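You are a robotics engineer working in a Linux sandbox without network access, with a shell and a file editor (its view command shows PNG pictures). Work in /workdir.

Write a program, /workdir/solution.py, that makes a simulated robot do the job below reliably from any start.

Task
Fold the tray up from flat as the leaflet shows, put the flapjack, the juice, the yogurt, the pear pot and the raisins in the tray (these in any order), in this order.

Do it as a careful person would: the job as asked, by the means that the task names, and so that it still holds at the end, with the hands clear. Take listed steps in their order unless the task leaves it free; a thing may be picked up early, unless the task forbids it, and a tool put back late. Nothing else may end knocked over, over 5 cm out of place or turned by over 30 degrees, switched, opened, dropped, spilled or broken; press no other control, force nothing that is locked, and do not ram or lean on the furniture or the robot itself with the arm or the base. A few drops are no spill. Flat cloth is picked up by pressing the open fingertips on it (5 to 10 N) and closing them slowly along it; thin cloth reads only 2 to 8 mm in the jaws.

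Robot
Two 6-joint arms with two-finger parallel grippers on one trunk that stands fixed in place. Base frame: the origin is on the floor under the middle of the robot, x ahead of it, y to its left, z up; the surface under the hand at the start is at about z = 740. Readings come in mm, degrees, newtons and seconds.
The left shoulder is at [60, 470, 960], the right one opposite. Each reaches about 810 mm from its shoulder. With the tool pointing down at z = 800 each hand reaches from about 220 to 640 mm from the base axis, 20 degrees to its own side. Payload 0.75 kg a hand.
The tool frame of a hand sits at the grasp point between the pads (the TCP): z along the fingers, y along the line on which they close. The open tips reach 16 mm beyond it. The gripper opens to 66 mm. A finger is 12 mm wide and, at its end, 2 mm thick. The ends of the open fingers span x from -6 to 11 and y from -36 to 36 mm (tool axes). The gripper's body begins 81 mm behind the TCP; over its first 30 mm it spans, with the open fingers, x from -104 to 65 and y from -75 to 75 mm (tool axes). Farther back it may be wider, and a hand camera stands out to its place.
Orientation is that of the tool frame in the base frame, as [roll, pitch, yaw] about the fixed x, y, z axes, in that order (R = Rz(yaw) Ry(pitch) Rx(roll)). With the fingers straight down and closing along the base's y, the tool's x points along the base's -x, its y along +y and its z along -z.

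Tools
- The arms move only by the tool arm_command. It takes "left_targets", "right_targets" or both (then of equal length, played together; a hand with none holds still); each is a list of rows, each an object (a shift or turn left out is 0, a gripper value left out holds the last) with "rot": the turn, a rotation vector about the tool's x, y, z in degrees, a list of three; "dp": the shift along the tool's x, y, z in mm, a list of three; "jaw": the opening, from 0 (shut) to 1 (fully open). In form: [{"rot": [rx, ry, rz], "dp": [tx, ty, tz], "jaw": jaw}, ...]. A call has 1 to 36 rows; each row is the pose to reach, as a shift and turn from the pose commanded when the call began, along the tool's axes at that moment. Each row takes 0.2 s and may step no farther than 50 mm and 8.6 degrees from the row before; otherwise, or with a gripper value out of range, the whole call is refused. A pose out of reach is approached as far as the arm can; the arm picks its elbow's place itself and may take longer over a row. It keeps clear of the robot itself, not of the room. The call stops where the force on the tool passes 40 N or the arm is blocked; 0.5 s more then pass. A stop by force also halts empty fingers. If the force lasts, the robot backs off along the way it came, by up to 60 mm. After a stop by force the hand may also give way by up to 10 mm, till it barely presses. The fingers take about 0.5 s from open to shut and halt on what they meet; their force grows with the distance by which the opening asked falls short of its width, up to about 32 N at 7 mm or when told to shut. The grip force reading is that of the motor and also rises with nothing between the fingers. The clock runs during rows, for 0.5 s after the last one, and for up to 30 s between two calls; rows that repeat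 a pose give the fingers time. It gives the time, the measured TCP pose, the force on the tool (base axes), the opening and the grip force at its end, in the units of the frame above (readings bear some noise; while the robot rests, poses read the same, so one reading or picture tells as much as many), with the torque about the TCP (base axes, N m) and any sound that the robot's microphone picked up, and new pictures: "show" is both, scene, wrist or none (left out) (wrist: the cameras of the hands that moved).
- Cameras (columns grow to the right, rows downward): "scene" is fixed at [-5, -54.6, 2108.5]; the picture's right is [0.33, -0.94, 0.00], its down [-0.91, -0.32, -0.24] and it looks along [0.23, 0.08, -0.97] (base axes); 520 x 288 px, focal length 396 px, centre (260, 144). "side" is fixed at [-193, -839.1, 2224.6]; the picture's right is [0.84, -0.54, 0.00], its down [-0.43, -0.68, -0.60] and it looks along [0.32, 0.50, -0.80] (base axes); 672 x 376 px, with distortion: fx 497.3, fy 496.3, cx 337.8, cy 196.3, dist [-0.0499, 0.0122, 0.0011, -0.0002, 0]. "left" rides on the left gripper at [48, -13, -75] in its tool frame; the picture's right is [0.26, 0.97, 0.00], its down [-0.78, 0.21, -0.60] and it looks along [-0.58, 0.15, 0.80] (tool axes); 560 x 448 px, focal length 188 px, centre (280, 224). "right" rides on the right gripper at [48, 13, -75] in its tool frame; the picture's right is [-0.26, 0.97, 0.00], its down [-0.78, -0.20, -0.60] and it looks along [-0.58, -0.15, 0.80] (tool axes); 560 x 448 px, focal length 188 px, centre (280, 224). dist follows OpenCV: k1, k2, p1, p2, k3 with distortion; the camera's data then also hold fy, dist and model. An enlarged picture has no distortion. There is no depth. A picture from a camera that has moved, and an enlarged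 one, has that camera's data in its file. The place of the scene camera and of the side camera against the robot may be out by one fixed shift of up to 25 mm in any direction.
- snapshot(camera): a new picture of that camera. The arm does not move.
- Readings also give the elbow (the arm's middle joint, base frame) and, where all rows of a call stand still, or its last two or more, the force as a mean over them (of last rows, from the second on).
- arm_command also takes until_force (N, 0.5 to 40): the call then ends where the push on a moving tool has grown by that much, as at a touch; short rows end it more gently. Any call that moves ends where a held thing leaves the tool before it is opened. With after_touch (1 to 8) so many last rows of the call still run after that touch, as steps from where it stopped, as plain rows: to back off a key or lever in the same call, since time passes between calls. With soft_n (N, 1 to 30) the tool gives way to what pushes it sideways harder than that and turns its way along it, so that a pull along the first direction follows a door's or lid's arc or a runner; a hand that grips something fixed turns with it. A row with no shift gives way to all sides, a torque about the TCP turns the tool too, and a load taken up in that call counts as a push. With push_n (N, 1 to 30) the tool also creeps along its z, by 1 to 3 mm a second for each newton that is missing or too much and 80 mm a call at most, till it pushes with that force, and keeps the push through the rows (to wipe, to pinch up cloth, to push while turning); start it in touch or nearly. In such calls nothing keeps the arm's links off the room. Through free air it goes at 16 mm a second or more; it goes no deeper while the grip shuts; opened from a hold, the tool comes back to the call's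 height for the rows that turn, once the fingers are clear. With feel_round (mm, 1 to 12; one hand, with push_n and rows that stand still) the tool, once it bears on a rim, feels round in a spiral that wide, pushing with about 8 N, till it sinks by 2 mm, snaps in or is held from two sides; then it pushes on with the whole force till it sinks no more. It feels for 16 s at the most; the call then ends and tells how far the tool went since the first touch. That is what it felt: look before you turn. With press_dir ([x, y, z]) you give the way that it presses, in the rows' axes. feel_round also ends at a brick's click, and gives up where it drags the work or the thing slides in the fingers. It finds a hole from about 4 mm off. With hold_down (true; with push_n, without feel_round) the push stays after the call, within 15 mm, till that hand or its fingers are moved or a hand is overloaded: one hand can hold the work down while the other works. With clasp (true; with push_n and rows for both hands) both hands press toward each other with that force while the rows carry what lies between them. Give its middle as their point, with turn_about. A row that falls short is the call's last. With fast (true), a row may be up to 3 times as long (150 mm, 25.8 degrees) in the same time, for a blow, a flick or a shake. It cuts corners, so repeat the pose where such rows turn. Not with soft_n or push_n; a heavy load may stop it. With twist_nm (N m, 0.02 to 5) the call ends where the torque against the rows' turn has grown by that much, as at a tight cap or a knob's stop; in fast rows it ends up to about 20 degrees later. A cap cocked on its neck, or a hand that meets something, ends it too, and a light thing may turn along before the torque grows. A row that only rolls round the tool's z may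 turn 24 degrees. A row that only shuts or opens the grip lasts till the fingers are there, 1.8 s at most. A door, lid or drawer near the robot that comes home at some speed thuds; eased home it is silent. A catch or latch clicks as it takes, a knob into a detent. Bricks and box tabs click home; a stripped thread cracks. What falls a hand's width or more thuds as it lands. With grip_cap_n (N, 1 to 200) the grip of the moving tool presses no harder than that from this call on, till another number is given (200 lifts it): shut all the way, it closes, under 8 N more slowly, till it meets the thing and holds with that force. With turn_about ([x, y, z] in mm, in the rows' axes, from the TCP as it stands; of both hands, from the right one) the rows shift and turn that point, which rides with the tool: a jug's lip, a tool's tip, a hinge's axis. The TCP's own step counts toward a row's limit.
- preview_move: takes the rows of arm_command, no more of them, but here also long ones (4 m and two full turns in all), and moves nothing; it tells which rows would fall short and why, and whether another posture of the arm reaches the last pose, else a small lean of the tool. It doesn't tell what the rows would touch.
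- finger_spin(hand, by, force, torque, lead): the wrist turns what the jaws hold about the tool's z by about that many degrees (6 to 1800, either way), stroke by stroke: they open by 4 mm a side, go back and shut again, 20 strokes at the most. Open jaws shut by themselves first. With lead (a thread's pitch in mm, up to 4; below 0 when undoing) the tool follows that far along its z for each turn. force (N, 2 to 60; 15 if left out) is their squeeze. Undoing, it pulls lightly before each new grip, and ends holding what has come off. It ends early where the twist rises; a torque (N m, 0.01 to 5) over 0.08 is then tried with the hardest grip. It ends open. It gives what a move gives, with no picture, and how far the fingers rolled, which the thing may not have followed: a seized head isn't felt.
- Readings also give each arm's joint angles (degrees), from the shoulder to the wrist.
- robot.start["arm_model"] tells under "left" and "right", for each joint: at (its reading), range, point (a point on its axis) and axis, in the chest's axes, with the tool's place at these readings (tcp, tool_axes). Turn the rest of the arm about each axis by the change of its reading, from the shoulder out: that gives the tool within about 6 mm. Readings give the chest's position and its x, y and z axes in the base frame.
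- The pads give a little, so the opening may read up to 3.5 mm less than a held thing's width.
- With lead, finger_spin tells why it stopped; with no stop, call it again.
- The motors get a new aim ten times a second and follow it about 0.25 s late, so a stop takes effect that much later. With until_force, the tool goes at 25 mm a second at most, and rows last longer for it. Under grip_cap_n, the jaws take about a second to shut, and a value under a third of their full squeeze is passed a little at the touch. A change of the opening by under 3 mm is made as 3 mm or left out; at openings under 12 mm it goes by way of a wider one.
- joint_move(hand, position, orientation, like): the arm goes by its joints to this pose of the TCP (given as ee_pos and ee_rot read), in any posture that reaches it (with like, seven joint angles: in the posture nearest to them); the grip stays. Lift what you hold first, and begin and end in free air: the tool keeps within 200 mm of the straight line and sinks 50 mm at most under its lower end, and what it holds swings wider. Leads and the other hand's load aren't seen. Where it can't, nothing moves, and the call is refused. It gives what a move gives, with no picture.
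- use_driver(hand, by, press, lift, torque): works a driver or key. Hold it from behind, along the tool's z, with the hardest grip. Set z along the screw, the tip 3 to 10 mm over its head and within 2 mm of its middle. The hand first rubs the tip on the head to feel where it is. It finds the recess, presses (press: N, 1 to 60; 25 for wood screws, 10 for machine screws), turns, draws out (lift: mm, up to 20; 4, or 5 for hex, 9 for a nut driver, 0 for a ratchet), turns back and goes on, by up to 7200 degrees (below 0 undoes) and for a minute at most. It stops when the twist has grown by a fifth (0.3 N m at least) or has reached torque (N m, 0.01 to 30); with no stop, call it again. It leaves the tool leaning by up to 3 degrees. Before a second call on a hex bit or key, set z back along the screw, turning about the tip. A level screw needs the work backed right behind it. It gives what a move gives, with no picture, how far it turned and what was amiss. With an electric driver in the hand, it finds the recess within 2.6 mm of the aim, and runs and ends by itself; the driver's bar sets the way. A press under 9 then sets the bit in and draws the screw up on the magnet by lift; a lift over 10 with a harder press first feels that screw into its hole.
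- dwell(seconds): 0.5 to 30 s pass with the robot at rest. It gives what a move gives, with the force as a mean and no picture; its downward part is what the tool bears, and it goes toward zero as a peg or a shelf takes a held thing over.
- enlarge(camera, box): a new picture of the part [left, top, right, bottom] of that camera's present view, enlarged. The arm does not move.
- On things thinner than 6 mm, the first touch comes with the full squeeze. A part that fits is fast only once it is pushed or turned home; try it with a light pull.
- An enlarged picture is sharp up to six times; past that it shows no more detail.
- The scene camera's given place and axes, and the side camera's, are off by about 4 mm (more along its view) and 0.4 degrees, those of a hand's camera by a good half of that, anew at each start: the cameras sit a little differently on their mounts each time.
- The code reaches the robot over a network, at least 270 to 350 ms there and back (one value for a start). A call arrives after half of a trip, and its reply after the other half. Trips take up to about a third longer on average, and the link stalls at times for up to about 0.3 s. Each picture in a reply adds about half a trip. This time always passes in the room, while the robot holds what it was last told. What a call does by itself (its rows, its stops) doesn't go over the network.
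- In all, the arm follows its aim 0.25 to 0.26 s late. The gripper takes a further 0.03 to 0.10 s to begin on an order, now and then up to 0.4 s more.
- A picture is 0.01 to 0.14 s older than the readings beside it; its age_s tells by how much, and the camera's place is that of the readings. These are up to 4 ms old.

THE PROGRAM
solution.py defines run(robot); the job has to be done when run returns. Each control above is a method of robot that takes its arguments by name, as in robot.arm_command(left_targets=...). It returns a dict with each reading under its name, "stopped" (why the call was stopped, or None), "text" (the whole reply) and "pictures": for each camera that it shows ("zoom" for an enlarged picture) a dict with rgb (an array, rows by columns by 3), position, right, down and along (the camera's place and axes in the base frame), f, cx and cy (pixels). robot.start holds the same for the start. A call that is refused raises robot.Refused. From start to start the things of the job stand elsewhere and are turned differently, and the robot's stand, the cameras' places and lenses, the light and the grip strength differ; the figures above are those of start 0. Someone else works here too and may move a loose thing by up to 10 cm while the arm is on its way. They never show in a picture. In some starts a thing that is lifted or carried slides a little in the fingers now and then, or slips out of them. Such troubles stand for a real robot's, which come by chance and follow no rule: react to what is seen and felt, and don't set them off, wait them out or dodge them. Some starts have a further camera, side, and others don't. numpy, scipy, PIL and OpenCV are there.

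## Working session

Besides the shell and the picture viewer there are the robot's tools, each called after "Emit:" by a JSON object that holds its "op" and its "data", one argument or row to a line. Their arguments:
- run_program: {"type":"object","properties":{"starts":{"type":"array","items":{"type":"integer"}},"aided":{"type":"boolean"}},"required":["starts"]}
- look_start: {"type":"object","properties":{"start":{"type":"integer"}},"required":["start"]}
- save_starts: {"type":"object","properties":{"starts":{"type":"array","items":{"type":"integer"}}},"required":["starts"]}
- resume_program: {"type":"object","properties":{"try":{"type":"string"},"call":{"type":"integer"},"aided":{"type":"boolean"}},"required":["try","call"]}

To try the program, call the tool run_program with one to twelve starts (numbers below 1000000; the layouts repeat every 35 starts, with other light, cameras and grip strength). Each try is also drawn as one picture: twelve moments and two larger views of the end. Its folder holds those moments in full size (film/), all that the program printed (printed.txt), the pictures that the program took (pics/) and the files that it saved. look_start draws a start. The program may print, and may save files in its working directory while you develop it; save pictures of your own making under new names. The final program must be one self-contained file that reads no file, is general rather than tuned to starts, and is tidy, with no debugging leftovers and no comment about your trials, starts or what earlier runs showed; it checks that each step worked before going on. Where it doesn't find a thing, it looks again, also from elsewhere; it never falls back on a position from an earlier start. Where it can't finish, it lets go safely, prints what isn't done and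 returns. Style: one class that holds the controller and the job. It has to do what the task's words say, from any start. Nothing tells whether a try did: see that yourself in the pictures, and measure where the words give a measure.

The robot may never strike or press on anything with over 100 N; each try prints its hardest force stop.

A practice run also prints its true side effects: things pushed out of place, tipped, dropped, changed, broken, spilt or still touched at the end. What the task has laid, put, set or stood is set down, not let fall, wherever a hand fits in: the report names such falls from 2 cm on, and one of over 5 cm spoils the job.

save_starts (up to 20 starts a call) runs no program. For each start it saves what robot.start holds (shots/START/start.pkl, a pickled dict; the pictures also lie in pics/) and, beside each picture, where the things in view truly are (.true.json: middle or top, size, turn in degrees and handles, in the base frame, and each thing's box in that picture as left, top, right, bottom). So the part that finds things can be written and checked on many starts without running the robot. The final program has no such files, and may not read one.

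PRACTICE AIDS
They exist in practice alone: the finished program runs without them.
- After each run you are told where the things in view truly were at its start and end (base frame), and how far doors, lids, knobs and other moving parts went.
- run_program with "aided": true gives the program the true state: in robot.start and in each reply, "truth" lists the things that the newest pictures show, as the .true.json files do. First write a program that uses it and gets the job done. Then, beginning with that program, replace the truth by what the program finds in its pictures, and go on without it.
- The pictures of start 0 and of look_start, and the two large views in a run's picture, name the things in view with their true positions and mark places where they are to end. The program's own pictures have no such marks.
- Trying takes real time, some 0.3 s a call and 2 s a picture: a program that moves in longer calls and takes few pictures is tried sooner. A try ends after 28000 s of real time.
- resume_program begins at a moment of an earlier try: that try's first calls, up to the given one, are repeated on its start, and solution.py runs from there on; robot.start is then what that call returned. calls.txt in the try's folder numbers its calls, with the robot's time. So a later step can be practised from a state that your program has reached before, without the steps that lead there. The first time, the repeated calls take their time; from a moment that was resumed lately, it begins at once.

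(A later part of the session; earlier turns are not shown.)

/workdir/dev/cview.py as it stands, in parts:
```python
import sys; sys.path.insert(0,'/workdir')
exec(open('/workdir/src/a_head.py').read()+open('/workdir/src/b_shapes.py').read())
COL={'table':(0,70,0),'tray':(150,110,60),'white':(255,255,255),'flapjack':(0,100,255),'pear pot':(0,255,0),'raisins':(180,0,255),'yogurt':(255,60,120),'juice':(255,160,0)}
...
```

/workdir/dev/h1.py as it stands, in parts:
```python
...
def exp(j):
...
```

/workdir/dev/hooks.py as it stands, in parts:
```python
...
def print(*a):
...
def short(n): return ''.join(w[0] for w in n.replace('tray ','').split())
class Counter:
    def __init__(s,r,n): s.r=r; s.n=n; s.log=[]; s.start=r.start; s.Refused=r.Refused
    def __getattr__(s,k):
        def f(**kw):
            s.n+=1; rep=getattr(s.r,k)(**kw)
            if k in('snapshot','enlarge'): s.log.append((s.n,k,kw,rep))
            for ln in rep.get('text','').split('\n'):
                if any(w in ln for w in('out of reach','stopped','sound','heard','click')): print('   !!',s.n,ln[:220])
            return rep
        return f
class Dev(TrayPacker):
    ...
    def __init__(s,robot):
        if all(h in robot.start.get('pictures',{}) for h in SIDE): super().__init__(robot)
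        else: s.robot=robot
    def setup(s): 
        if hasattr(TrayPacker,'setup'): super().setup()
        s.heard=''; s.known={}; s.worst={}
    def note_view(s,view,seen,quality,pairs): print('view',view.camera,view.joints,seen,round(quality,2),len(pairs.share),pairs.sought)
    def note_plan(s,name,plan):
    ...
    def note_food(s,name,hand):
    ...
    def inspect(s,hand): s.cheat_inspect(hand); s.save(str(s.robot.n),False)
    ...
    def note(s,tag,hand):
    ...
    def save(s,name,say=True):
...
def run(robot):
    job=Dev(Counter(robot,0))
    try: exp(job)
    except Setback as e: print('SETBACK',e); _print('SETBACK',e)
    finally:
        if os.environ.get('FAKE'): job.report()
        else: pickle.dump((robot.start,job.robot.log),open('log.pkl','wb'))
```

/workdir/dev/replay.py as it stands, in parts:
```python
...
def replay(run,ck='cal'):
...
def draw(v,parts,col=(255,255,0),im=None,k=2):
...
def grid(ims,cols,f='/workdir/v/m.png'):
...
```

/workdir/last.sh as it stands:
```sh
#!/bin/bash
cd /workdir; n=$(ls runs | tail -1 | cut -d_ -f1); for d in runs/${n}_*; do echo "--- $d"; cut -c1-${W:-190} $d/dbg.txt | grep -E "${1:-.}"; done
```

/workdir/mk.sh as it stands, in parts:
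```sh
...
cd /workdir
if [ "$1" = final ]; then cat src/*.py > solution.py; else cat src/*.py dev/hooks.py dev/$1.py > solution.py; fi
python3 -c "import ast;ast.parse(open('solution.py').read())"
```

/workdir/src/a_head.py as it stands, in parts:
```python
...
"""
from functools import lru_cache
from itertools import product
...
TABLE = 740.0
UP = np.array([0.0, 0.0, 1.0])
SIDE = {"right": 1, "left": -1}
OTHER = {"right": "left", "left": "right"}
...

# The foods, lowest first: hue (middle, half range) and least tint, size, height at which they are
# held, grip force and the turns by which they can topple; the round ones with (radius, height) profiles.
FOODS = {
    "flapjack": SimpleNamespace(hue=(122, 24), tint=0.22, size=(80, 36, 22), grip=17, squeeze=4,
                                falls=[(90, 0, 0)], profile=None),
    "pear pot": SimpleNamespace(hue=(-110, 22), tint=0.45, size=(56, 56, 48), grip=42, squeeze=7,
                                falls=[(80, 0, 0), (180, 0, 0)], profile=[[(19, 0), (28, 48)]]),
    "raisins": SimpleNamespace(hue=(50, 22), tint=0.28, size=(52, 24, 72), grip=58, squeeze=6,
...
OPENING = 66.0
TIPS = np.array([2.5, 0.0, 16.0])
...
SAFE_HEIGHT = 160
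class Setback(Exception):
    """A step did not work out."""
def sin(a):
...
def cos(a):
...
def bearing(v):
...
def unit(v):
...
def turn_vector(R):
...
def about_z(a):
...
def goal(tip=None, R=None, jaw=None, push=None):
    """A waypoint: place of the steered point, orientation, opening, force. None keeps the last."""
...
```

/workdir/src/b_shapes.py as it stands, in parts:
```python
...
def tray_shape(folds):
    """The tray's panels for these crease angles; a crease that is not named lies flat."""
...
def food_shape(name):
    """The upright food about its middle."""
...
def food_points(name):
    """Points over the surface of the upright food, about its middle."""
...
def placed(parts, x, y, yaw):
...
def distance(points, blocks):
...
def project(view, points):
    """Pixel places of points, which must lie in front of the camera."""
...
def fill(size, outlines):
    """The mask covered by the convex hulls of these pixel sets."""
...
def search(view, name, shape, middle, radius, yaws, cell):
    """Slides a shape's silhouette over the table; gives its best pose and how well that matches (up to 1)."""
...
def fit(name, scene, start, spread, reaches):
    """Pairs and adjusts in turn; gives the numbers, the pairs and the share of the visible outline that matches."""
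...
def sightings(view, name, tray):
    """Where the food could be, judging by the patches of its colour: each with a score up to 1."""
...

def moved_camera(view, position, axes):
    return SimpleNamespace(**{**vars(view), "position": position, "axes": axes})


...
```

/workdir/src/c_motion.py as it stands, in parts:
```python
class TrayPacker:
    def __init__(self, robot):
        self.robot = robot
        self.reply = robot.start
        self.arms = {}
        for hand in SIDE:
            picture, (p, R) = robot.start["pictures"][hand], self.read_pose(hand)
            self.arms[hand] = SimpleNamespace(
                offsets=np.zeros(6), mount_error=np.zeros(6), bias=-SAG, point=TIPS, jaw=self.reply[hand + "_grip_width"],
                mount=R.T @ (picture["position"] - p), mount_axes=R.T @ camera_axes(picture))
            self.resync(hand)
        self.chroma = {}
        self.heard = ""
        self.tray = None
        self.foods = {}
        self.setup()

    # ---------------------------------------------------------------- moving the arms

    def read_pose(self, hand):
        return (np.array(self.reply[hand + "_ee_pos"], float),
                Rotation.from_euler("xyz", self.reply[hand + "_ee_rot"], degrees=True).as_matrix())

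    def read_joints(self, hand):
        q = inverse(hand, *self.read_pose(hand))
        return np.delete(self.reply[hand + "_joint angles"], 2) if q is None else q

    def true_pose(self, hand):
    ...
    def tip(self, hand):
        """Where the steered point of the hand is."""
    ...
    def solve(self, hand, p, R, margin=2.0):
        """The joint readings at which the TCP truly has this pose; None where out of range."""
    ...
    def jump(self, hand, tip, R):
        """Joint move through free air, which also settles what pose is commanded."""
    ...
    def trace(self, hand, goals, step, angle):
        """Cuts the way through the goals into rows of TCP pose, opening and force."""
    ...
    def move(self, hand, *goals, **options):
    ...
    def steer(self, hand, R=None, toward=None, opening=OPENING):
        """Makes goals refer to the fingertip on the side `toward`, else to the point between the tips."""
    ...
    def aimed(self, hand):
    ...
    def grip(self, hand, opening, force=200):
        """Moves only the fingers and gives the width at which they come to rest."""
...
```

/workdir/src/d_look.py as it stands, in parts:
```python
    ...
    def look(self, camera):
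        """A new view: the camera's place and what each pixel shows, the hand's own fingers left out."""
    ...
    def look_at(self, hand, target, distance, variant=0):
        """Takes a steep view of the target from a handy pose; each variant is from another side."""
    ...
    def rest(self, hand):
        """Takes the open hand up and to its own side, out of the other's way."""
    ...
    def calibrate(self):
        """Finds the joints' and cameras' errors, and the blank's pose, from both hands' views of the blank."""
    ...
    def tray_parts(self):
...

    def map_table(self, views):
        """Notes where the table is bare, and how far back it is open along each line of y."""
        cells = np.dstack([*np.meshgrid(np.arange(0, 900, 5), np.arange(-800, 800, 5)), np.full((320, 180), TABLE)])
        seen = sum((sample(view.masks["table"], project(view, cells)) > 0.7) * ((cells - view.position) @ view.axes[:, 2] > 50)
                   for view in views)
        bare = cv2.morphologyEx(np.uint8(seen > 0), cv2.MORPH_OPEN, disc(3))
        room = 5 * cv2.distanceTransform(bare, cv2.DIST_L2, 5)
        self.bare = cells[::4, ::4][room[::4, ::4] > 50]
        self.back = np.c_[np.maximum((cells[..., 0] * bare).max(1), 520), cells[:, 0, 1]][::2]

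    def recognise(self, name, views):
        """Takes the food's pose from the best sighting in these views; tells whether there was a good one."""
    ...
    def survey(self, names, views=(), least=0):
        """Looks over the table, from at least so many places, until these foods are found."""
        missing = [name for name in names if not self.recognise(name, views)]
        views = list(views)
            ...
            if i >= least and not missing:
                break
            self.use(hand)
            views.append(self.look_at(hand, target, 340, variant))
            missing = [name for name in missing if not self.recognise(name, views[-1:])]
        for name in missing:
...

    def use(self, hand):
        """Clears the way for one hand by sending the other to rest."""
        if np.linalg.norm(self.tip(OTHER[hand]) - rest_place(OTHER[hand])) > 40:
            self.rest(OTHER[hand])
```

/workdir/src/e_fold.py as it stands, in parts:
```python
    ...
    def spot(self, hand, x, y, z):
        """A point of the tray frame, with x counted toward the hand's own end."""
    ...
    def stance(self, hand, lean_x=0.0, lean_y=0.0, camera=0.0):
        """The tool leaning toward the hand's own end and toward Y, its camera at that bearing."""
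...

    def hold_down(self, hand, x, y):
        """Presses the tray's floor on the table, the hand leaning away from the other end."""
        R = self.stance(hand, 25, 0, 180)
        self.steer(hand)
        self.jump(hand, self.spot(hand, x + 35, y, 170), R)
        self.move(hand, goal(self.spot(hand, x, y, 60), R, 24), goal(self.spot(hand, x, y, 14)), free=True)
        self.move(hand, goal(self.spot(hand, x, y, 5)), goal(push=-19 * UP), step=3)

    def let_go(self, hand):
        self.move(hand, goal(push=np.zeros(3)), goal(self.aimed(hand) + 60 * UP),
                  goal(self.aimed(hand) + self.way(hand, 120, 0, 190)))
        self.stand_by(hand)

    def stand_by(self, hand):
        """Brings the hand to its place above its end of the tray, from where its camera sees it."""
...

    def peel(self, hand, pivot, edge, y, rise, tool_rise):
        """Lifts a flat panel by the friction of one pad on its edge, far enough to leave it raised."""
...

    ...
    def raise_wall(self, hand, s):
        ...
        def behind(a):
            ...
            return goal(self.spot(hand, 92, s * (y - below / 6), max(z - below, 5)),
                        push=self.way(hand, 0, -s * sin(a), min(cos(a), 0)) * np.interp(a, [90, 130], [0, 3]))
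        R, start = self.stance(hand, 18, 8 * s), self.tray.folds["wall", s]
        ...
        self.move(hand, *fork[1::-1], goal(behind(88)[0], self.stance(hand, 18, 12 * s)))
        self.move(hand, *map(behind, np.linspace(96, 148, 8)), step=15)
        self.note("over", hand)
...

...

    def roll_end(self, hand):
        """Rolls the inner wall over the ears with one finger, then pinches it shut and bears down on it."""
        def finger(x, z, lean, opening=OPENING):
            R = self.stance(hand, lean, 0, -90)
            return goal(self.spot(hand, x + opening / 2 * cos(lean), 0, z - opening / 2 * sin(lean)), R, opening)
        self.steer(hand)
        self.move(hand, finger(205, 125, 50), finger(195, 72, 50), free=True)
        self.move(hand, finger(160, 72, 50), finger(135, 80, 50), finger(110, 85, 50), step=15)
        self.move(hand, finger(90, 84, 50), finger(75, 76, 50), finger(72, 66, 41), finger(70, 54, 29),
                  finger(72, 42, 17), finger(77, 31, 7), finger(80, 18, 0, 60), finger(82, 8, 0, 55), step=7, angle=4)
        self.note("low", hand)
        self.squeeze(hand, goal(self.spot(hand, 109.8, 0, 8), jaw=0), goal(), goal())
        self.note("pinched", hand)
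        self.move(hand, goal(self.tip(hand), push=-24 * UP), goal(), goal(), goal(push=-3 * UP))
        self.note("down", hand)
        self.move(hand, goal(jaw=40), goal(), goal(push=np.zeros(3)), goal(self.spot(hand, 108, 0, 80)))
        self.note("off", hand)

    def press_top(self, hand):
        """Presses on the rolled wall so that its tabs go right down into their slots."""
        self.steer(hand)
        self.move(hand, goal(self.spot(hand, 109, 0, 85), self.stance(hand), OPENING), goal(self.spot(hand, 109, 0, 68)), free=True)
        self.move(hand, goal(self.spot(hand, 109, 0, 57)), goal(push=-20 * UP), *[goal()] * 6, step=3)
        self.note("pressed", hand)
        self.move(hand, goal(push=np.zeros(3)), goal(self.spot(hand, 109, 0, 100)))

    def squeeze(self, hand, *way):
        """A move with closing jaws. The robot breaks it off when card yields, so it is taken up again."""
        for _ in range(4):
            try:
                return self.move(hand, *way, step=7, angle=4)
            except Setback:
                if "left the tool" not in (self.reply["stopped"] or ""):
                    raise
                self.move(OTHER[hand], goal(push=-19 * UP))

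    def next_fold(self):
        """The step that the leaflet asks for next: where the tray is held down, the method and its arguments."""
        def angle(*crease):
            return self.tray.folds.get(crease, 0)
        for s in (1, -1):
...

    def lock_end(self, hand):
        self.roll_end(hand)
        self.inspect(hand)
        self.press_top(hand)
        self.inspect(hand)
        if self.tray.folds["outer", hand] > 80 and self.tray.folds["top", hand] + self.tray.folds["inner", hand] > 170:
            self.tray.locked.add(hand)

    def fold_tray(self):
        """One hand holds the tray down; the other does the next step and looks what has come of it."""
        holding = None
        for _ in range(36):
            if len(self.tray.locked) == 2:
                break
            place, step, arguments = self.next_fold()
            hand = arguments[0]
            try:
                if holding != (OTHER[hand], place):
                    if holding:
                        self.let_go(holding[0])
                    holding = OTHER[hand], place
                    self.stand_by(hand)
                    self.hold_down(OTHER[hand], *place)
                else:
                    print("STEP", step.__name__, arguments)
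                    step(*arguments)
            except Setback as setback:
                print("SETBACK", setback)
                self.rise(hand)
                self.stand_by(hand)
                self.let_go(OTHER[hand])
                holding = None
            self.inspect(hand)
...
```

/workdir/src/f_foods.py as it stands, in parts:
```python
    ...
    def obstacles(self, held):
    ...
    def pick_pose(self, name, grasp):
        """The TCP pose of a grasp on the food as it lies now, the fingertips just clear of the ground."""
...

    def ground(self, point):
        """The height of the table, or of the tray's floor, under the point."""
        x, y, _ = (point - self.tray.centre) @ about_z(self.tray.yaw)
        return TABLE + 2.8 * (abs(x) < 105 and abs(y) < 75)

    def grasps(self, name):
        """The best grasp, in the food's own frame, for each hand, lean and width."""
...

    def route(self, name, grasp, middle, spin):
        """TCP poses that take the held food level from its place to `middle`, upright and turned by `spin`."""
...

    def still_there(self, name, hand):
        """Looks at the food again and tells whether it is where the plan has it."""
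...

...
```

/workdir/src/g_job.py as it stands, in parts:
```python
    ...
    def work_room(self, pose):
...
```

Emit:
{"op": "resume_program", "data": {
  "try": "048_start27",
  "call": 302,
  "aided": true
}}

```text
start 27: the program ran to its end; ended at 622 s after 41 calls; force stops 0; side effects: togo is still touched; picture: runs/051_start27/film.png
truly, at the start (base frame, mm): tray middle [409.0, -243.0, 741.0], turned -57.0 degrees; flapjack middle [380.0, -602.0, 751.0], turned 102.0 degrees; tray inside top [413.0, -241.0, 743.0], turned -57.0 degrees; juice middle [230.0, 170.0, 792.0], turned -96.0 degrees; yogurt middle [260.0, -460.0, 783.0], turned -173.0 degrees; pear pot middle [370.0, -457.0, 764.0], turned 58.0 degrees; raisins middle [356.0, 271.0, 776.0], turned 121.0 degrees; tray left inner wall middle [301.0, -75.0, 741.0], turned to 0.0 degrees (shut 90.0, open 0.0); tray left wall top middle [317.0, -100.0, 741.0], turned to 0.0 degrees (shut 90.0, open 0.0); tray left outer wall middle [333.0, -125.0, 741.0], turned to 0.0 degrees (shut 90.0, open 0.0); tray left back ear middle [416.0, -66.0, 741.0], turned to 0.0 degrees (shut 90.0, open 0.0); tray left front ear middle [245.0, -177.0, 741.0], turned to 0.0 degrees (shut 90.0, open 0.0); tray front wall middle [323.0, -299.0, 741.0], turned to 0.0 degrees (shut 90.0, open 0.0); tray right front ear middle [402.0, -419.0, 741.0], turned to 0.0 degrees (shut 90.0, open 0.0); tray back wall middle [496.0, -187.0, 741.0], turned to 0.0 degrees (shut 90.0, open 0.0); tray right outer wall middle [485.0, -360.0, 741.0], turned to 0.0 degrees (shut 90.0, open 0.0)
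truly, at the end (base frame, mm): tray middle [398.0, -42.0, 741.0], turned -88.0 degrees; flapjack middle [380.0, -602.0, 751.0], turned 102.0 degrees; tray inside top [402.0, -42.0, 743.0], turned -88.0 degrees; juice middle [285.0, 381.0, 792.0], turned -80.0 degrees; yogurt middle [266.0, -538.0, 783.0], turned -173.0 degrees; pear pot middle [508.0, -598.0, 764.0], turned 59.0 degrees; raisins middle [285.0, 259.0, 776.0], turned 106.0 degrees; tray left wall top middle [394.0, 68.0, 794.0], turned to 91.0 degrees (shut 90.0, open 0.0); tray left inner wall middle [394.0, 64.0, 768.0], turned to 88.2 degrees (shut 90.0, open 0.0); tray left outer wall middle [394.0, 72.0, 768.0], turned to 89.4 degrees (shut 90.0, open 0.0); tray back wall middle [475.0, -40.0, 768.0], turned to 87.7 degrees (shut 90.0, open 0.0); tray front wall middle [320.0, -44.0, 768.0], turned to 87.9 degrees (shut 90.0, open 0.0); tray right back ear middle [445.0, -157.0, 768.0], turned to 78.9 degrees (shut 90.0, open 0.0); tray right front ear middle [358.0, -160.0, 768.0], turned to 79.0 degrees (shut 90.0, open 0.0); tray right outer wall middle [402.0, -182.0, 742.0], turned to 0.1 degrees (shut 90.0, open 0.0); tray right wall top middle [403.0, -212.0, 742.0], turned to 0.6 degrees (shut 90.0, open 0.0)
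truly, parts that move: tray left inner wall turns from 90 (shut) to 0 (open) degrees: 0 at the start, 0 to 109.3 on the way, 88.2 at the end; tray left wall top turns from 90 (shut) to 0 (open) degrees: 0 at the start, 0 to 99 on the way, 91 at the end; tray left outer wall turns from 90 (shut) to 0 (open) degrees: 0 at the start, 0 to 92.2 on the way, 89.4 at the end; tray left back ear turns from 90 (shut) to 0 (open) degrees: 0 at the start, 0 to 100.8 on the way, 89.6 at the end; tray left front ear turns from 90 (shut) to 0 (open) degrees: 0 at the start, 0 to 106.9 on the way, 89.6 at the end; tray front wall turns from 90 (shut) to 0 (open) degrees: 0 at the start, 0 to 87.9 on the way, 87.9 at the end; tray right front ear turns from 90 (shut) to 0 (open) degrees: 0 at the start, 0 to 79.1 on the way, 79 at the end; tray back wall turns from 90 (shut) to 0 (open) degrees: 0 at the start, 0 to 87.7 on the way, 87.7 at the end
```

```bash
cd /workdir && ./last.sh | sed 's/rbe.*//'
```

```text
--- runs/051_start27
INSPECT  left 304 [393.2 -41.9 -88.5] 0.42 [398.0, -42.0, 741.0] -88.0 [82, 80, 79, 79, 0, 0, 0, 0, 0, 1, 84, 78] t 568.8
309 82        l tip [98.4  1.7 54. ] err [ 2.2  1.7 -2.7] F [ 5.2 -3.6  3. ] w 65.8 bw=78 fw=83 lbe=99 lfe=106 liw=16 low=92 lwt=40 
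311 68        l tip [92.5  2.4 44.8] err [ 0.7  2.4 -0.3] F [ 5.8 -2.6  4.8] w 66.0 bw=79 fw=83 lbe=101 lfe=107 liw=18 low=92 lwt=56 
313 54        l tip [89.7  2.9 39.9] err [-2.1  2.9  1.9] F [ 3.6 -1.2  4.6] w 58.5 bw=82 fw=83 lbe=100 lfe=100 liw=28 low=92 lwt=64 
315 42        l tip [91.4  2.  34.1] err [-1.7  2.   1.8] F [ 3.7 -2.5  5.8] w 51.7 bw=83 fw=83 lbe=96 lfe=95 liw=38 low=91 lwt=71 
317 30        l tip [93.1 -1.3 24. ] err [-2.4 -1.3 -1.4] F [ 4.4 -2.7  3.1] w 44.2 bw=85 fw=85 lbe=91 lfe=90 liw=36 low=89 lwt=92 
319 20        l tip [96.8 -1.7 17.9] err [-3.2 -1.7 -0.8] F [ 3.8 -3.6  3.5] w 36.4 bw=86 fw=86 lbe=90 lfe=90 liw=44 low=90 lwt=99 
321 11        l tip [99.7 -2.3  9.6] err [-3.3 -2.3 -1.4] F [ 3.1 -4.   2.7] w 29.9 bw=86 fw=86 lbe=90 lfe=90 liw=57 low=90 lwt=99 
323 pinched   l tip [109.3  -2.   10.4] err [-0.5 -2.  -1.6] F [-2.8  1.3  3.8] w 8.3 bw=84 fw=86 lbe=90 lfe=90 liw=109 low=90 lwt=71 
27.1
   !! 324 heard: click, click
325 push      l tip [108.9  -2.2   8.7] err [-0.3 -0.2 -1.8] F [-6.3  6.5 29.2] w 8.3 bw=87 fw=87 lbe=90 lfe=90 liw=98 low=90 lwt=83 
327 cap20 20.1 l tip [109.2  -2.4   7.6] err [-0.  -0.3 -2.9] F [-7.5  7.1 23.3] w 8.3 bw=87 fw=87 lbe=90 lfe=90 liw=97 low=90 lwt=84 
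329 cap14 15.4 l tip [109.6  -5.    2.7] err [ 0.3 -2.9 -7.7] F [-5.9  4.4 27. ] w 9.1 bw=87 fw=88 lbe=90 lfe=90 liw=97 low=90 lwt=84 
331 cap10 10.2 l tip [109.7  -5.    2.7] err [ 0.4 -2.9 -7.7] F [-6.   4.4 25.6] w 9.1 bw=87 fw=88 lbe=90 lfe=90 liw=97 low=90 lwt=84 
333 cap7 7.1  l tip [109.7  -5.1   2.7] err [ 0.4 -3.  -7.7] F [-6.   3.3 26. ] w 9.1 bw=88 fw=88 lbe=90 lfe=90 liw=97 low=90 lwt=84 
335 off       l tip [111.9  -3.   69.6] err [  3.9  -3.  -10.4] F [-0.1 -0.2 -2.6] w 30.2 bw=88 fw=88 lbe=90 lfe=90 liw=96 low=90 lwt=84 
INSPECT  left 338 [392.5 -41.8 -88.4] 0.77 [398.0, -42.0, 741.0] -88.0 [90, 90, 79, 79, 96, 0, 90, 0, 84, 1, 88, 88] t 610.0
342 pressed   l tip [108.8  -0.3  55.3] err [-0.2 -0.3 -1.7] F [-8.3  8.6 28.5] w 65.5 bw=88 fw=88 liw=88 low=89 lwt=91 
```

```bash
cd /workdir && python3 - <<'EOF'
e=open('src/e_fold.py').read()
old=e[e.index('    def roll_end('):e.index('    def next_fold')]
e=e.replace(old,'''    def roll_end(self, hand):
        """One fingertip rolls the inner wall over the ears and draws it down, while the other backs the outer wall."""
        def inner_tip(x, z, lean, opening=OPENING):
            R = self.stance(hand, lean, 0, -90)
            return goal(self.spot(hand, x + opening / 2 * cos(lean), 0, z - opening / 2 * sin(lean)), R, opening)
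        self.steer(hand)
        self.move(hand, inner_tip(205, 125, 50), inner_tip(195, 72, 50), free=True)
        self.move(hand, inner_tip(160, 76, 50), inner_tip(135, 88, 50), inner_tip(110, 95, 50), step=15)
        self.move(hand, *(inner_tip(*place) for place in ROLL), step=7, angle=4)
        self.note("low", hand)

    def set_tabs(self, hand):
        """Pinches the rolled wall shut and bears down on it; gives the height of the floor, on which the fingers end."""
        self.squeeze(hand, goal(self.spot(hand, 109.8, 0, 12), jaw=0), goal(), goal())
        self.note("pinched", hand)
        if self.reply[hand + "_grip_width"] > 11:
            self.squeeze(hand, goal(self.tip(hand), jaw=0, push=8 * UP), goal(), goal(push=np.zeros(3)))
            self.note("eased", hand)
        if self.reply[hand + "_grip_width"] > 11:
            raise Setback(f"the {hand} inner wall does not close")
        self.squeeze(hand, goal(self.tip(hand), push=-26 * UP), goal(), goal())
        self.note("down", hand)
        self.squeeze(hand, goal(self.spot(hand, 109.8, 0, 4), push=-22 * UP), *[goal()] * 4, grip_cap_n=10)
        self.note("floor", hand)
        floor = self.tip(hand)[2]
        self.move(hand, goal(self.tip(hand), push=-3 * UP), goal(jaw=36), goal(), goal(push=np.zeros(3)),
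                  goal(self.spot(hand, 109, 0, 85)), grip_cap_n=200)
        return floor

    def press_top(self, hand):
        """Presses on the rolled wall so that its tabs go right down into their slots; gives the height of its top."""
        self.move(hand, goal(self.spot(hand, 109, 0, 85), self.stance(hand), OPENING), goal(self.spot(hand, 109, 0, 68)), free=True)
        self.move(hand, goal(self.spot(hand, 109, 0, 57)), goal(push=-20 * UP), *[goal()] * 6, step=3)
        self.note("pressed", hand)
        top = self.tip(hand)[2]
        self.move(hand, goal(push=np.zeros(3)), goal(self.spot(hand, 109, 0, 100)))
        return top

    def squeeze(self, hand, *way, **options):
        """A move with closing jaws. The robot breaks it off when card yields, so it is taken up again."""
        for _ in range(4):
            try:
                return self.move(hand, *way, step=4, **options)
            except Setback:
                if "left the tool" not in (self.reply["stopped"] or ""):
                    raise
                self.move(OTHER[hand], goal(push=-19 * UP))

''')
old=e[e.index('    def lock_end('):e.index('    def fold_tray')]
e=e.replace(old,'''    def lock_end(self, hand):
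        """Rolls an end and locks it. It counts as locked if it stays shut and its tabs have clicked or sit deep."""
        self.heard = ""
        self.roll_end(hand)
        floor = self.set_tabs(hand)
        self.inspect(hand)
        if self.tray.folds["outer", hand] > 80:
            height = self.press_top(hand) - floor
            print("HEIGHT", height, self.heard.count("click"))
            if self.heard.count("click") > 1 or height < 53.3:
                self.tray.locked.add(hand)

''')
e=e.replace("np.interp(a, [90, 130], [0, 3]))","np.interp(a, [90, 140], [0, 6]))").replace("np.linspace(96, 148, 8)","np.linspace(96, 150, 8)")
open('src/e_fold.py','w').write(e)
a=open('src/a_head.py').read()
a=a.replace('''
# The foods, lowest''','''
# The way of the fingertip that rolls an inner wall in: X, height, the tool's lean and its opening.
ROLL = [(90, 92, 50, 66), (75, 82, 50, 66), (68, 68, 44, 66), (67, 54, 33, 59),
        (69, 42, 22, 52), (74, 30, 12, 44), (82, 20, 4, 36), (88, 11, 0, 30)]

# The foods, lowest''')
open('src/a_head.py','w').write(a)
EOF
cat > /tmp/u2.py <<'EOF'
exec(open('/workdir/dev/replay.py').read())
j,V,T=replay('048_start15','survey'); ims=[]
for v in V:
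    if v.n>62 and v.n<100:
        S=sightings(v,'raisins',j.tray_parts()); print(v.n,v.camera,v.position,[(s.position,round(bearing(s.R[:,0])),round(s.R[2,2],1),round(s.score,2)) for s in S])
        im=draw(v,[],k=1)
        for s in S[:1]: draw(v,[s.position+p@s.R.T for p in food_shape('raisins')],im=im,k=1)
        ims.append(im)
grid(ims[:4],2)
EOF
python3 /tmp/u2.py
```

```text
63 left [407.7 337.6 990.5] []
65 left [250.  254.6 922.7] [(array([185.7, 156.2, 766. ]), 51, 0.0, 0.25)]
68 right [ 381.3 -300.4 1068. ] []
70 right [ 410.7 -498.4 1062.1] []
73 left [ 378.1  300.3 1070.2] []
75 left [ 410.1  494.9 1062.5] []
78 right [ 236.2 -399.5 1069.4] []
80 right [ 255.4 -161.9 1067.6] []
83 left [ 232.6  398.6 1070.7] [(array([213.2, 178.1, 776. ]), 75, 1.0, 0.52), (array([217.6, 168.4, 766. ]), 88, 0.0, 0.46)]
85 left [ 254.   165.6 1070.2] [(array([205.1, 178.3, 776. ]), 50, 1.0, 0.88), (array([202.2, 170.4, 752. ]), 140, 0.0, 0.43), (array([195.5, 171.9, 766. ]), 49, 0.0, 0.65)]
87 left [248.1 254.3 914.1] [(array([209.9, 185.3, 776. ]), 50, 1.0, 0.58), (array([175.3, 144.4, 752. ]), 142, 0.0, 0.48), (array([191.8, 156.6, 766. ]), 43, 0.0, 0.3)]
90 right [ 381.7 -300.7 1067.7] []
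92 right [ 410.3 -498.3 1061.6] []
95 left [ 377.4  300.8 1069.8] []
97 left [ 410.4  494.9 1062.7] []
```

View /workdir/v/m.png

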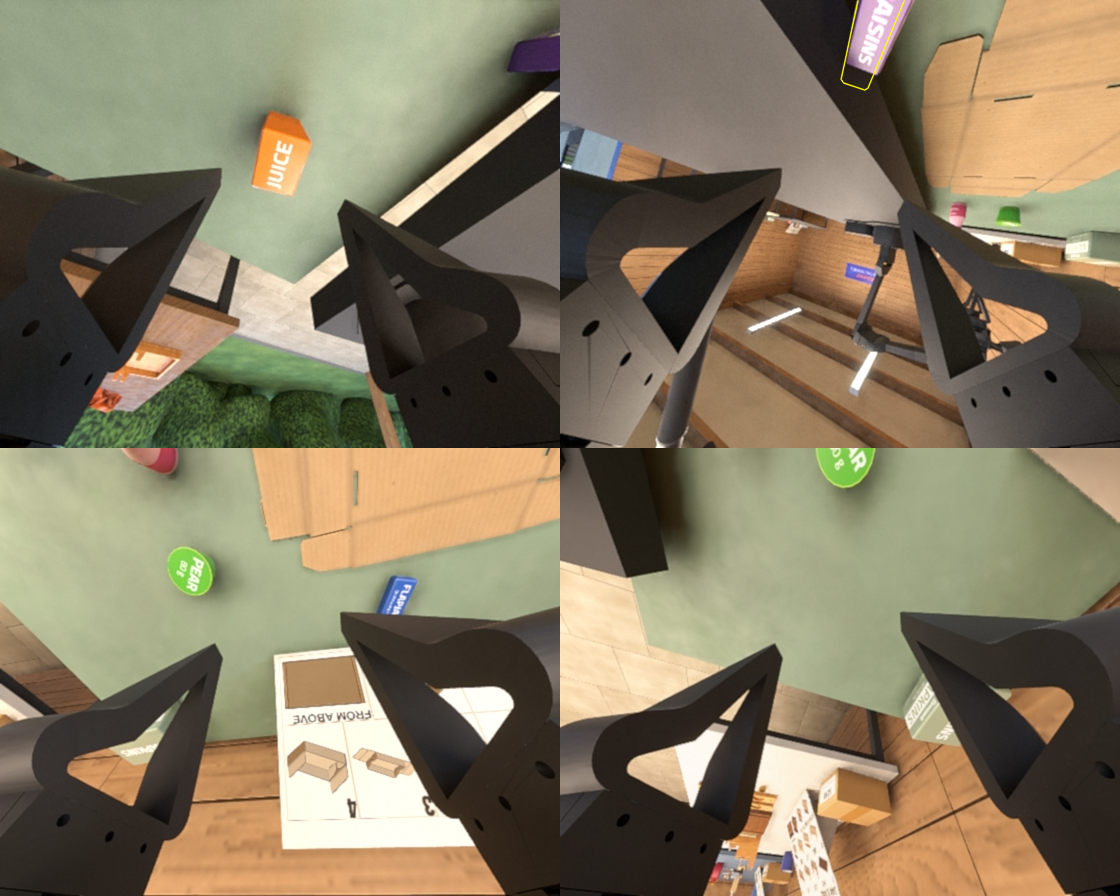

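```bash
cd /workdir && python3 - <<'EOF'
f=open('src/f_foods.py').read()
old=f[f.index('    def still_there('):]
new='''    def locate(self, name):
        """Makes sure that the food has a known place."""
        if name not in self.foods:
            self.survey([name])
        if name not in self.foods:
            raise Setback(f"the {name} is not in sight")

    def still_there(self, name, hand):
        """Looks at the food again and tells whether it is where the plan has it."""
        before = self.foods.pop(name)
        if not self.recognise(name, [self.look(hand)]):
            self.rise(hand)
            self.recognise(name, [self.look_at(hand, np.r_[before.position[:2], TABLE], 320)])
            self.locate(name)
            return False
        now = self.foods[name]
        if FOODS[name].profile and now.R[:, 2] @ before.R[:, 2] > 0.999:
            now.R = before.R
        elif not FOODS[name].profile and np.trace(now.R @ before.R.T) < 1:
            now.R = about_z(180) @ now.R
        return np.linalg.norm(now.position - before.position) < 10 and np.linalg.norm(turn_vector(now.R @ before.R.T)) < 8

    def approach(self, name, spots):
        """Brings a hand just above the food, following it if it has been moved; gives the plan."""
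        for _ in range(5):
            plan = self.plan(name, spots)
            hand, food = plan.grasp.hand, self.foods[name]
            p, R = self.pick_pose(name, plan.grasp)
            near = np.r_[(p + R @ TIPS)[:2], (food.position + food_points(name) @ food.R.T)[:, 2].max() + 22]
            high = self.above(hand, near + R[:, 2] / R[2, 2] * (TABLE + SAFE_HEIGHT - near[2]), R)
            self.use(hand)
            self.jump(hand, high, R)
            if self.still_there(name, hand):
                self.move(hand, goal(high, R), goal(near), free=True)
                if self.still_there(name, hand):
                    return plan
            print("MOVED", name, food.position, self.foods[name].position)
        raise Setback(f"the {name} does not stay in one place")

    def above(self, hand, tip, R):
        """The place at a safe height over the tip, drawn toward the shoulder if the arm is too short there."""
        inward = unit(np.r_[60 - tip[0], -470 * SIDE[hand] - tip[1], 0])
        places = [np.r_[tip[:2], TABLE + SAFE_HEIGHT] + back * inward for back in range(0, 100, 10)]
        return next((place for place in places if self.solve(hand, place - R @ TIPS, R) is not None), places[0])

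    def rise(self, hand):
        """Takes the empty hand straight up to a safe height and opens it."""
        self.steer(hand)
        tip, R = self.aimed(hand), self.arms[hand].aim[1]
        if tip[2] < TABLE + SAFE_HEIGHT - 15:
            self.move(hand, goal(push=np.zeros(3)), goal(tip + min(60, TABLE + SAFE_HEIGHT - tip[2]) * UP), goal(self.above(hand, tip, R)))
        if self.arms[hand].jaw < OPENING:
            self.grip(hand, OPENING)

    def carry(self, name, spots):
        """Picks the food up and sets it down upright on one of the spots, or puts it back if the tray has been moved."""
        plan = self.approach(name, spots)
        grasp, hand, food = plan.grasp, plan.grasp.hand, self.foods[name]
        tips = [(p + R @ TIPS, R) for p, R in self.route(name, grasp, plan.middle, plan.spin)]
        way = [goal(tip + plan.lift * UP, R) for tip, R in tips]
        (pick, R), (place, turned) = tips[0], tips[-1]
        self.note_plan(name, plan)
        try:
            self.move(hand, goal(np.r_[pick[:2], self.aimed(hand)[2] - 14], R, grasp.opening), free=True, step=10)
            self.move(hand, goal(pick), step=12)
            if not grasp.width - 10 < self.grip(hand, 0, FOODS[name].squeeze) < grasp.width + 4:
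                raise Setback(f"the {name} is not squarely between the fingers")
            self.note("held", hand)
            sunk = (pick[2] - self.tip(hand)[2]) * UP
            self.move(hand, goal(pick + 10 * UP), *way, free=True, step=20)
            middle = plan.middle
            if self.tray.locked and self.in_tray(middle):
                slot = self.from_tray(middle)
                self.follow_tray(self.look(hand))
                middle = self.spot("right", *slot)
            if np.linalg.norm(middle - plan.middle) > 12:
                self.move(hand, *way[::-1], free=True, step=20)
                self.set_down(hand, pick - sunk)
                raise Setback("the tray has been moved")
            self.set_down(hand, place - sunk + middle - plan.middle)
            food.position, food.R = middle, turned @ grasp.R.T
        finally:
            self.grip(hand, min(grasp.width + 10, OPENING))
            self.rise(hand)
        view = self.look(hand)
        self.recognise(name, [view])
        self.note_food(name, hand)
        if not shows(view, name, food) or self.foods[name].R[2, 2] < 0.9:
            raise Setback(f"the {name} does not stand where it was put")

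    def set_down(self, hand, tip):
        self.move(hand, goal(np.r_[tip[:2], self.aimed(hand)[2] - 5]), goal(tip + 12 * UP), step=15)
        self.note("low", hand)
        self.move(hand, goal(tip - 1.5 * UP), step=4)
        self.note("down", hand)

    def in_the_way(self, name, position, room):
        half = np.array(FOODS[name].size) / 2
        return distance(np.array([[*position[:2], TABLE + 2 * half[2]], [*position[:2], TABLE]]), room) - np.hypot(*half[:2]) < 10

    def table_spots(self, name, room):
        """Bare places outside the room, those near the food and far from the others first."""
        others, here = self.obstacles(name), self.foods[name].position
        spots = [(0.04 * np.linalg.norm(place - here) + 0.3 * max(100 - distance(place[None], others), 0), place, None)
                 for place in self.bare if place[0] < 540 and not self.in_the_way(name, place, room)]
        return sorted(spots, key=lambda spot: spot[0])[:60:2]

    def tray_spots(self, name):
        """Places in the tray: across its middle for the flapjack, near a corner for the others."""
        slots, yaws = ([(0, 0)], [90]) if name == "flapjack" else (product((-55, 55), (-31, 31)), [0, 90])
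        return [(0.5 * np.hypot(dx, dy), self.spot("right", x + dx, y + dy, 0), [self.tray.yaw + yaw for yaw in yaws])
                for x, y in slots for dx, dy in product((-6, 0, 6), repeat=2)]

    def clear_room(self, room):
        """Moves every food that stands in these blocks to a bare place nearby, the tallest first."""
        for name in 5 * list(FOODS)[::-1]:
            if name in self.foods and self.in_the_way(name, self.foods[name].position, room):
                with self.attempt():
                    self.carry(name, self.table_spots(name, room))
'''
f=f.replace(old,new)
old=f[f.index('    def ground('):f.index('    def grasps(')]
f=f.replace(old,'''    def ground(self, point):
        """The height of the table, or of the tray's floor, under the point."""
        return TABLE + 2.8 * self.in_tray(point)

''')
open('src/f_foods.py','w').write(f)

d=open('src/d_look.py').read()
d=d.replace('''    def map_table(''','''    def from_tray(self, point):
        return (point - self.tray.centre) @ about_z(self.tray.yaw)

    def in_tray(self, point):
        return bool(np.all(np.abs(self.from_tray(point)[:2]) < (105, 75)))

    def follow_tray(self, view):
        """Measures the folded tray's pose anew, and moves what it holds with it; tells whether it was seen."""
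        shape, old = tray_shape(self.tray.folds), np.r_[self.tray.centre[:2], self.tray.yaw]
        starts = [old, search(view, "tray", shape, old[:2], 130, old[2] + np.arange(-45, 46, 5), 5)[0]]
        fits = [fit("tray", lambda x: [(view, placed(shape, *x))], start, np.array([10, 10, 3]), (14, 8, 4, 3)) for start in starts]
        pose, pairs, quality = max(fits, key=lambda result: result[2] * len(result[1][0].share))
        print("FOLLOW", view.camera, old, [(x[0], round(x[2], 2), len(x[1][0].share)) for x in fits])
        if quality < 0.35 or len(pairs[0].share) < 40:
            return False
        held = [(food, self.from_tray(food.position)) for food in self.foods.values() if self.in_tray(food.position)]
        self.tray.centre, self.tray.yaw = np.r_[pose[:2], TABLE], pose[2]
        for food, slot in held:
            food.position, food.R = self.spot("right", *slot), about_z(pose[2] - old[2]) @ food.R
        return True

    def map_table(''')
d=d.replace('''        """Clears the way for one hand by sending the other to rest."""
''','''        """Gets one hand up into free air and sends the other to rest."""
        self.rise(hand)
''')
open('src/d_look.py','w').write(d)

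b=open('src/b_shapes.py').read()
b=b.replace('''def moved_camera(''','''def shows(view, name, food):
    """Whether the food's colour fills a good part of the place where it should appear."""
    inside = fill(view.open.shape, [project(view, food.position + part @ food.R.T) for part in food_shape(name)]) * view.open
    return np.sum(inside * (view.masks[name] > 0.7)) > max(0.2 * inside.sum(), 60)


def moved_camera(''')
open('src/b_shapes.py','w').write(b)

c=open('src/c_motion.py').read()
c=c.replace('''        self.foods = {}
        self.setup()
''','''        self.foods = {}
        self.packed = set()
        self.trouble = None

    @contextmanager
    def attempt(self):
        """Lets a step fail without ending the job, and keeps the reason."""
        try:
            yield
        except (Setback, self.robot.Refused) as setback:
            print("SETBACK", setback)
            self.trouble = setback
''')
open('src/c_motion.py','w').write(c)
a=open('src/a_head.py').read()
a=a.replace("from functools","from contextlib import contextmanager\nfrom functools")
open('src/a_head.py','w').write(a)

g=open('src/g_job.py').read()
g+='''
    def check_tray(self):
        """Looks into the tray from above; a packed food that shows in neither of two views counts as unpacked."""
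        self.use("right")
        unseen, found = set(self.packed), False
        for variant in (0, 1, 1):
            view = self.look_at("right", self.tray.centre, 340, variant)
            found = self.follow_tray(view) or found
            unseen = {name for name in unseen if not shows(view, name, self.foods[name])}
            if found and not unseen:
                return
        if not found:
            raise Setback("the folded tray is not in sight")
        self.packed -= unseen

    def pack(self, name):
        """Puts one food in the tray, first standing it up on the table if it has fallen over."""
        self.locate(name)
        if self.foods[name].R[2, 2] < 0.9:
            self.carry(name, self.table_spots(name, self.work_room(np.r_[self.tray.centre[:2], self.tray.yaw])))
        self.carry(name, self.tray_spots(name))
        self.packed.add(name)

    def pack_foods(self):
        """Packs the foods, the lowest first, so that the fingers never have to pass a taller one."""
        self.check_tray()
        for _ in range(3):
            for name, again in product(FOODS, range(3)):
                if name not in self.packed:
                    with self.attempt():
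                        if again:
                            self.check_tray()
                        self.pack(name)
            self.check_tray()
            if len(self.packed) == len(FOODS):
                return

    def prepare(self):
        for hand in SIDE:
            self.rest(hand)
        self.map_table(self.survey(FOODS, self.calibrate(), least=4))

    def run(self):
        """Does the job, takes the hands clear and names whatever is left undone."""
        with self.attempt():
            self.prepare()
            self.place_blank()
            self.fold_tray()
            self.pack_foods()
        for hand in SIDE:
            with self.attempt():
                self.rest(hand)
        undone = [f"the {name} is not in the tray" for name in FOODS if name not in self.packed]
        if self.tray is None or len(self.tray.locked) < 2:
            undone.insert(0, "the tray is not folded up")
        if undone:
            print(f"Not done: {', '.join(undone)}. The last trouble: {self.trouble}.")


def run(robot):
    TrayPacker(robot).run()
'''
g=g.replace("        self.use(hand)\n        self.rise(hand)\n","        self.use(hand)\n")
open('src/g_job.py','w').write(g)

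e=open('src/e_fold.py').read()
old=e[e.index('    def fold_tray'):]
e=e.replace(old,'''    def fold_tray(self):
        """One hand holds the tray down; the other does the next step and looks what has come of it."""
        holding, tries = None, Counter()
        for hand in SIDE:
            self.rest(hand)
        while len(self.tray.locked) < 2:
            place, step, arguments = self.next_fold()
            hand = arguments[0]
            tries[step, arguments] += 1
            if tries[step, arguments] > 9:
                raise Setback(f"a fold does not succeed ({step.__name__.replace('_', ' ')}, {hand} hand)")
            held, holding = holding, None
            with self.attempt():
                if held == (OTHER[hand], place):
                    print("STEP", step.__name__, arguments)
                    step(*arguments)
                else:
                    self.stand_by(hand)
                    self.hold_down(OTHER[hand], *place)
                holding = OTHER[hand], place
            self.inspect(hand)
        for hand in SIDE:
            self.stand_by(hand)
''')
old=e[e.index('    def hold_down'):e.index('    def peel(')]
e=e.replace(old,'''    def hold_down(self, hand, x, y):
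        """Presses the tray's floor on the table, the hand leaning away from the other end."""
        R = self.stance(hand, 25, 0, 180)
        self.rise(hand)
        self.jump(hand, self.spot(hand, x + 35, y, 170), R)
        self.move(hand, goal(self.spot(hand, x, y, 60), R, 24), goal(self.spot(hand, x, y, 14)), free=True)
        self.move(hand, goal(self.spot(hand, x, y, 5)), goal(push=-19 * UP), step=3)

    def stand_by(self, hand):
        """Brings the hand to its place above its end of the tray, from where its camera sees it."""
        self.rise(hand)
        self.jump(hand, self.spot(hand, 235, 0, 225), self.stance(hand, 30, 0, -90))

''')
open('src/e_fold.py','w').write(e)
a=open('src/a_head.py').read()
a=a.replace("from contextlib","from collections import Counter\nfrom contextlib")
open('src/a_head.py','w').write(a)

h=open('dev/hooks.py').read()
h=h.replace("class Counter:","class Calls:").replace("Dev(Counter(robot,0))","Dev(Calls(robot,0))")
h=h.replace("        else: s.robot=robot\n","        else: s.robot=robot\n        s.known={}; s.worst={}; s.packed=set(); s.trouble=None\n")
old=h[h.index("    def setup(s): "):h.index("    def note_view")]
h=h.replace(old,'''    def prepare(s): super().prepare(); print('tray',s.tray,'t',s.reply['t']); s.save('survey')
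    def place_blank(s): super().place_blank(); s.save('slid')
    def fold_tray(s): super().fold_tray(); s.save('folded')
    def carry(s,name,spots): s.save(str(s.robot.n),False); print('CARRY',name,s.robot.n); super().carry(name,spots)
''')
open('dev/hooks.py','w').write(h)
open('dev/all.py','w').write("def exp(j): j.run(); print('END',j.packed,j.trouble,j.reply['t'])\n")
EOF
./mk.sh all
```

```text
(no output)
```

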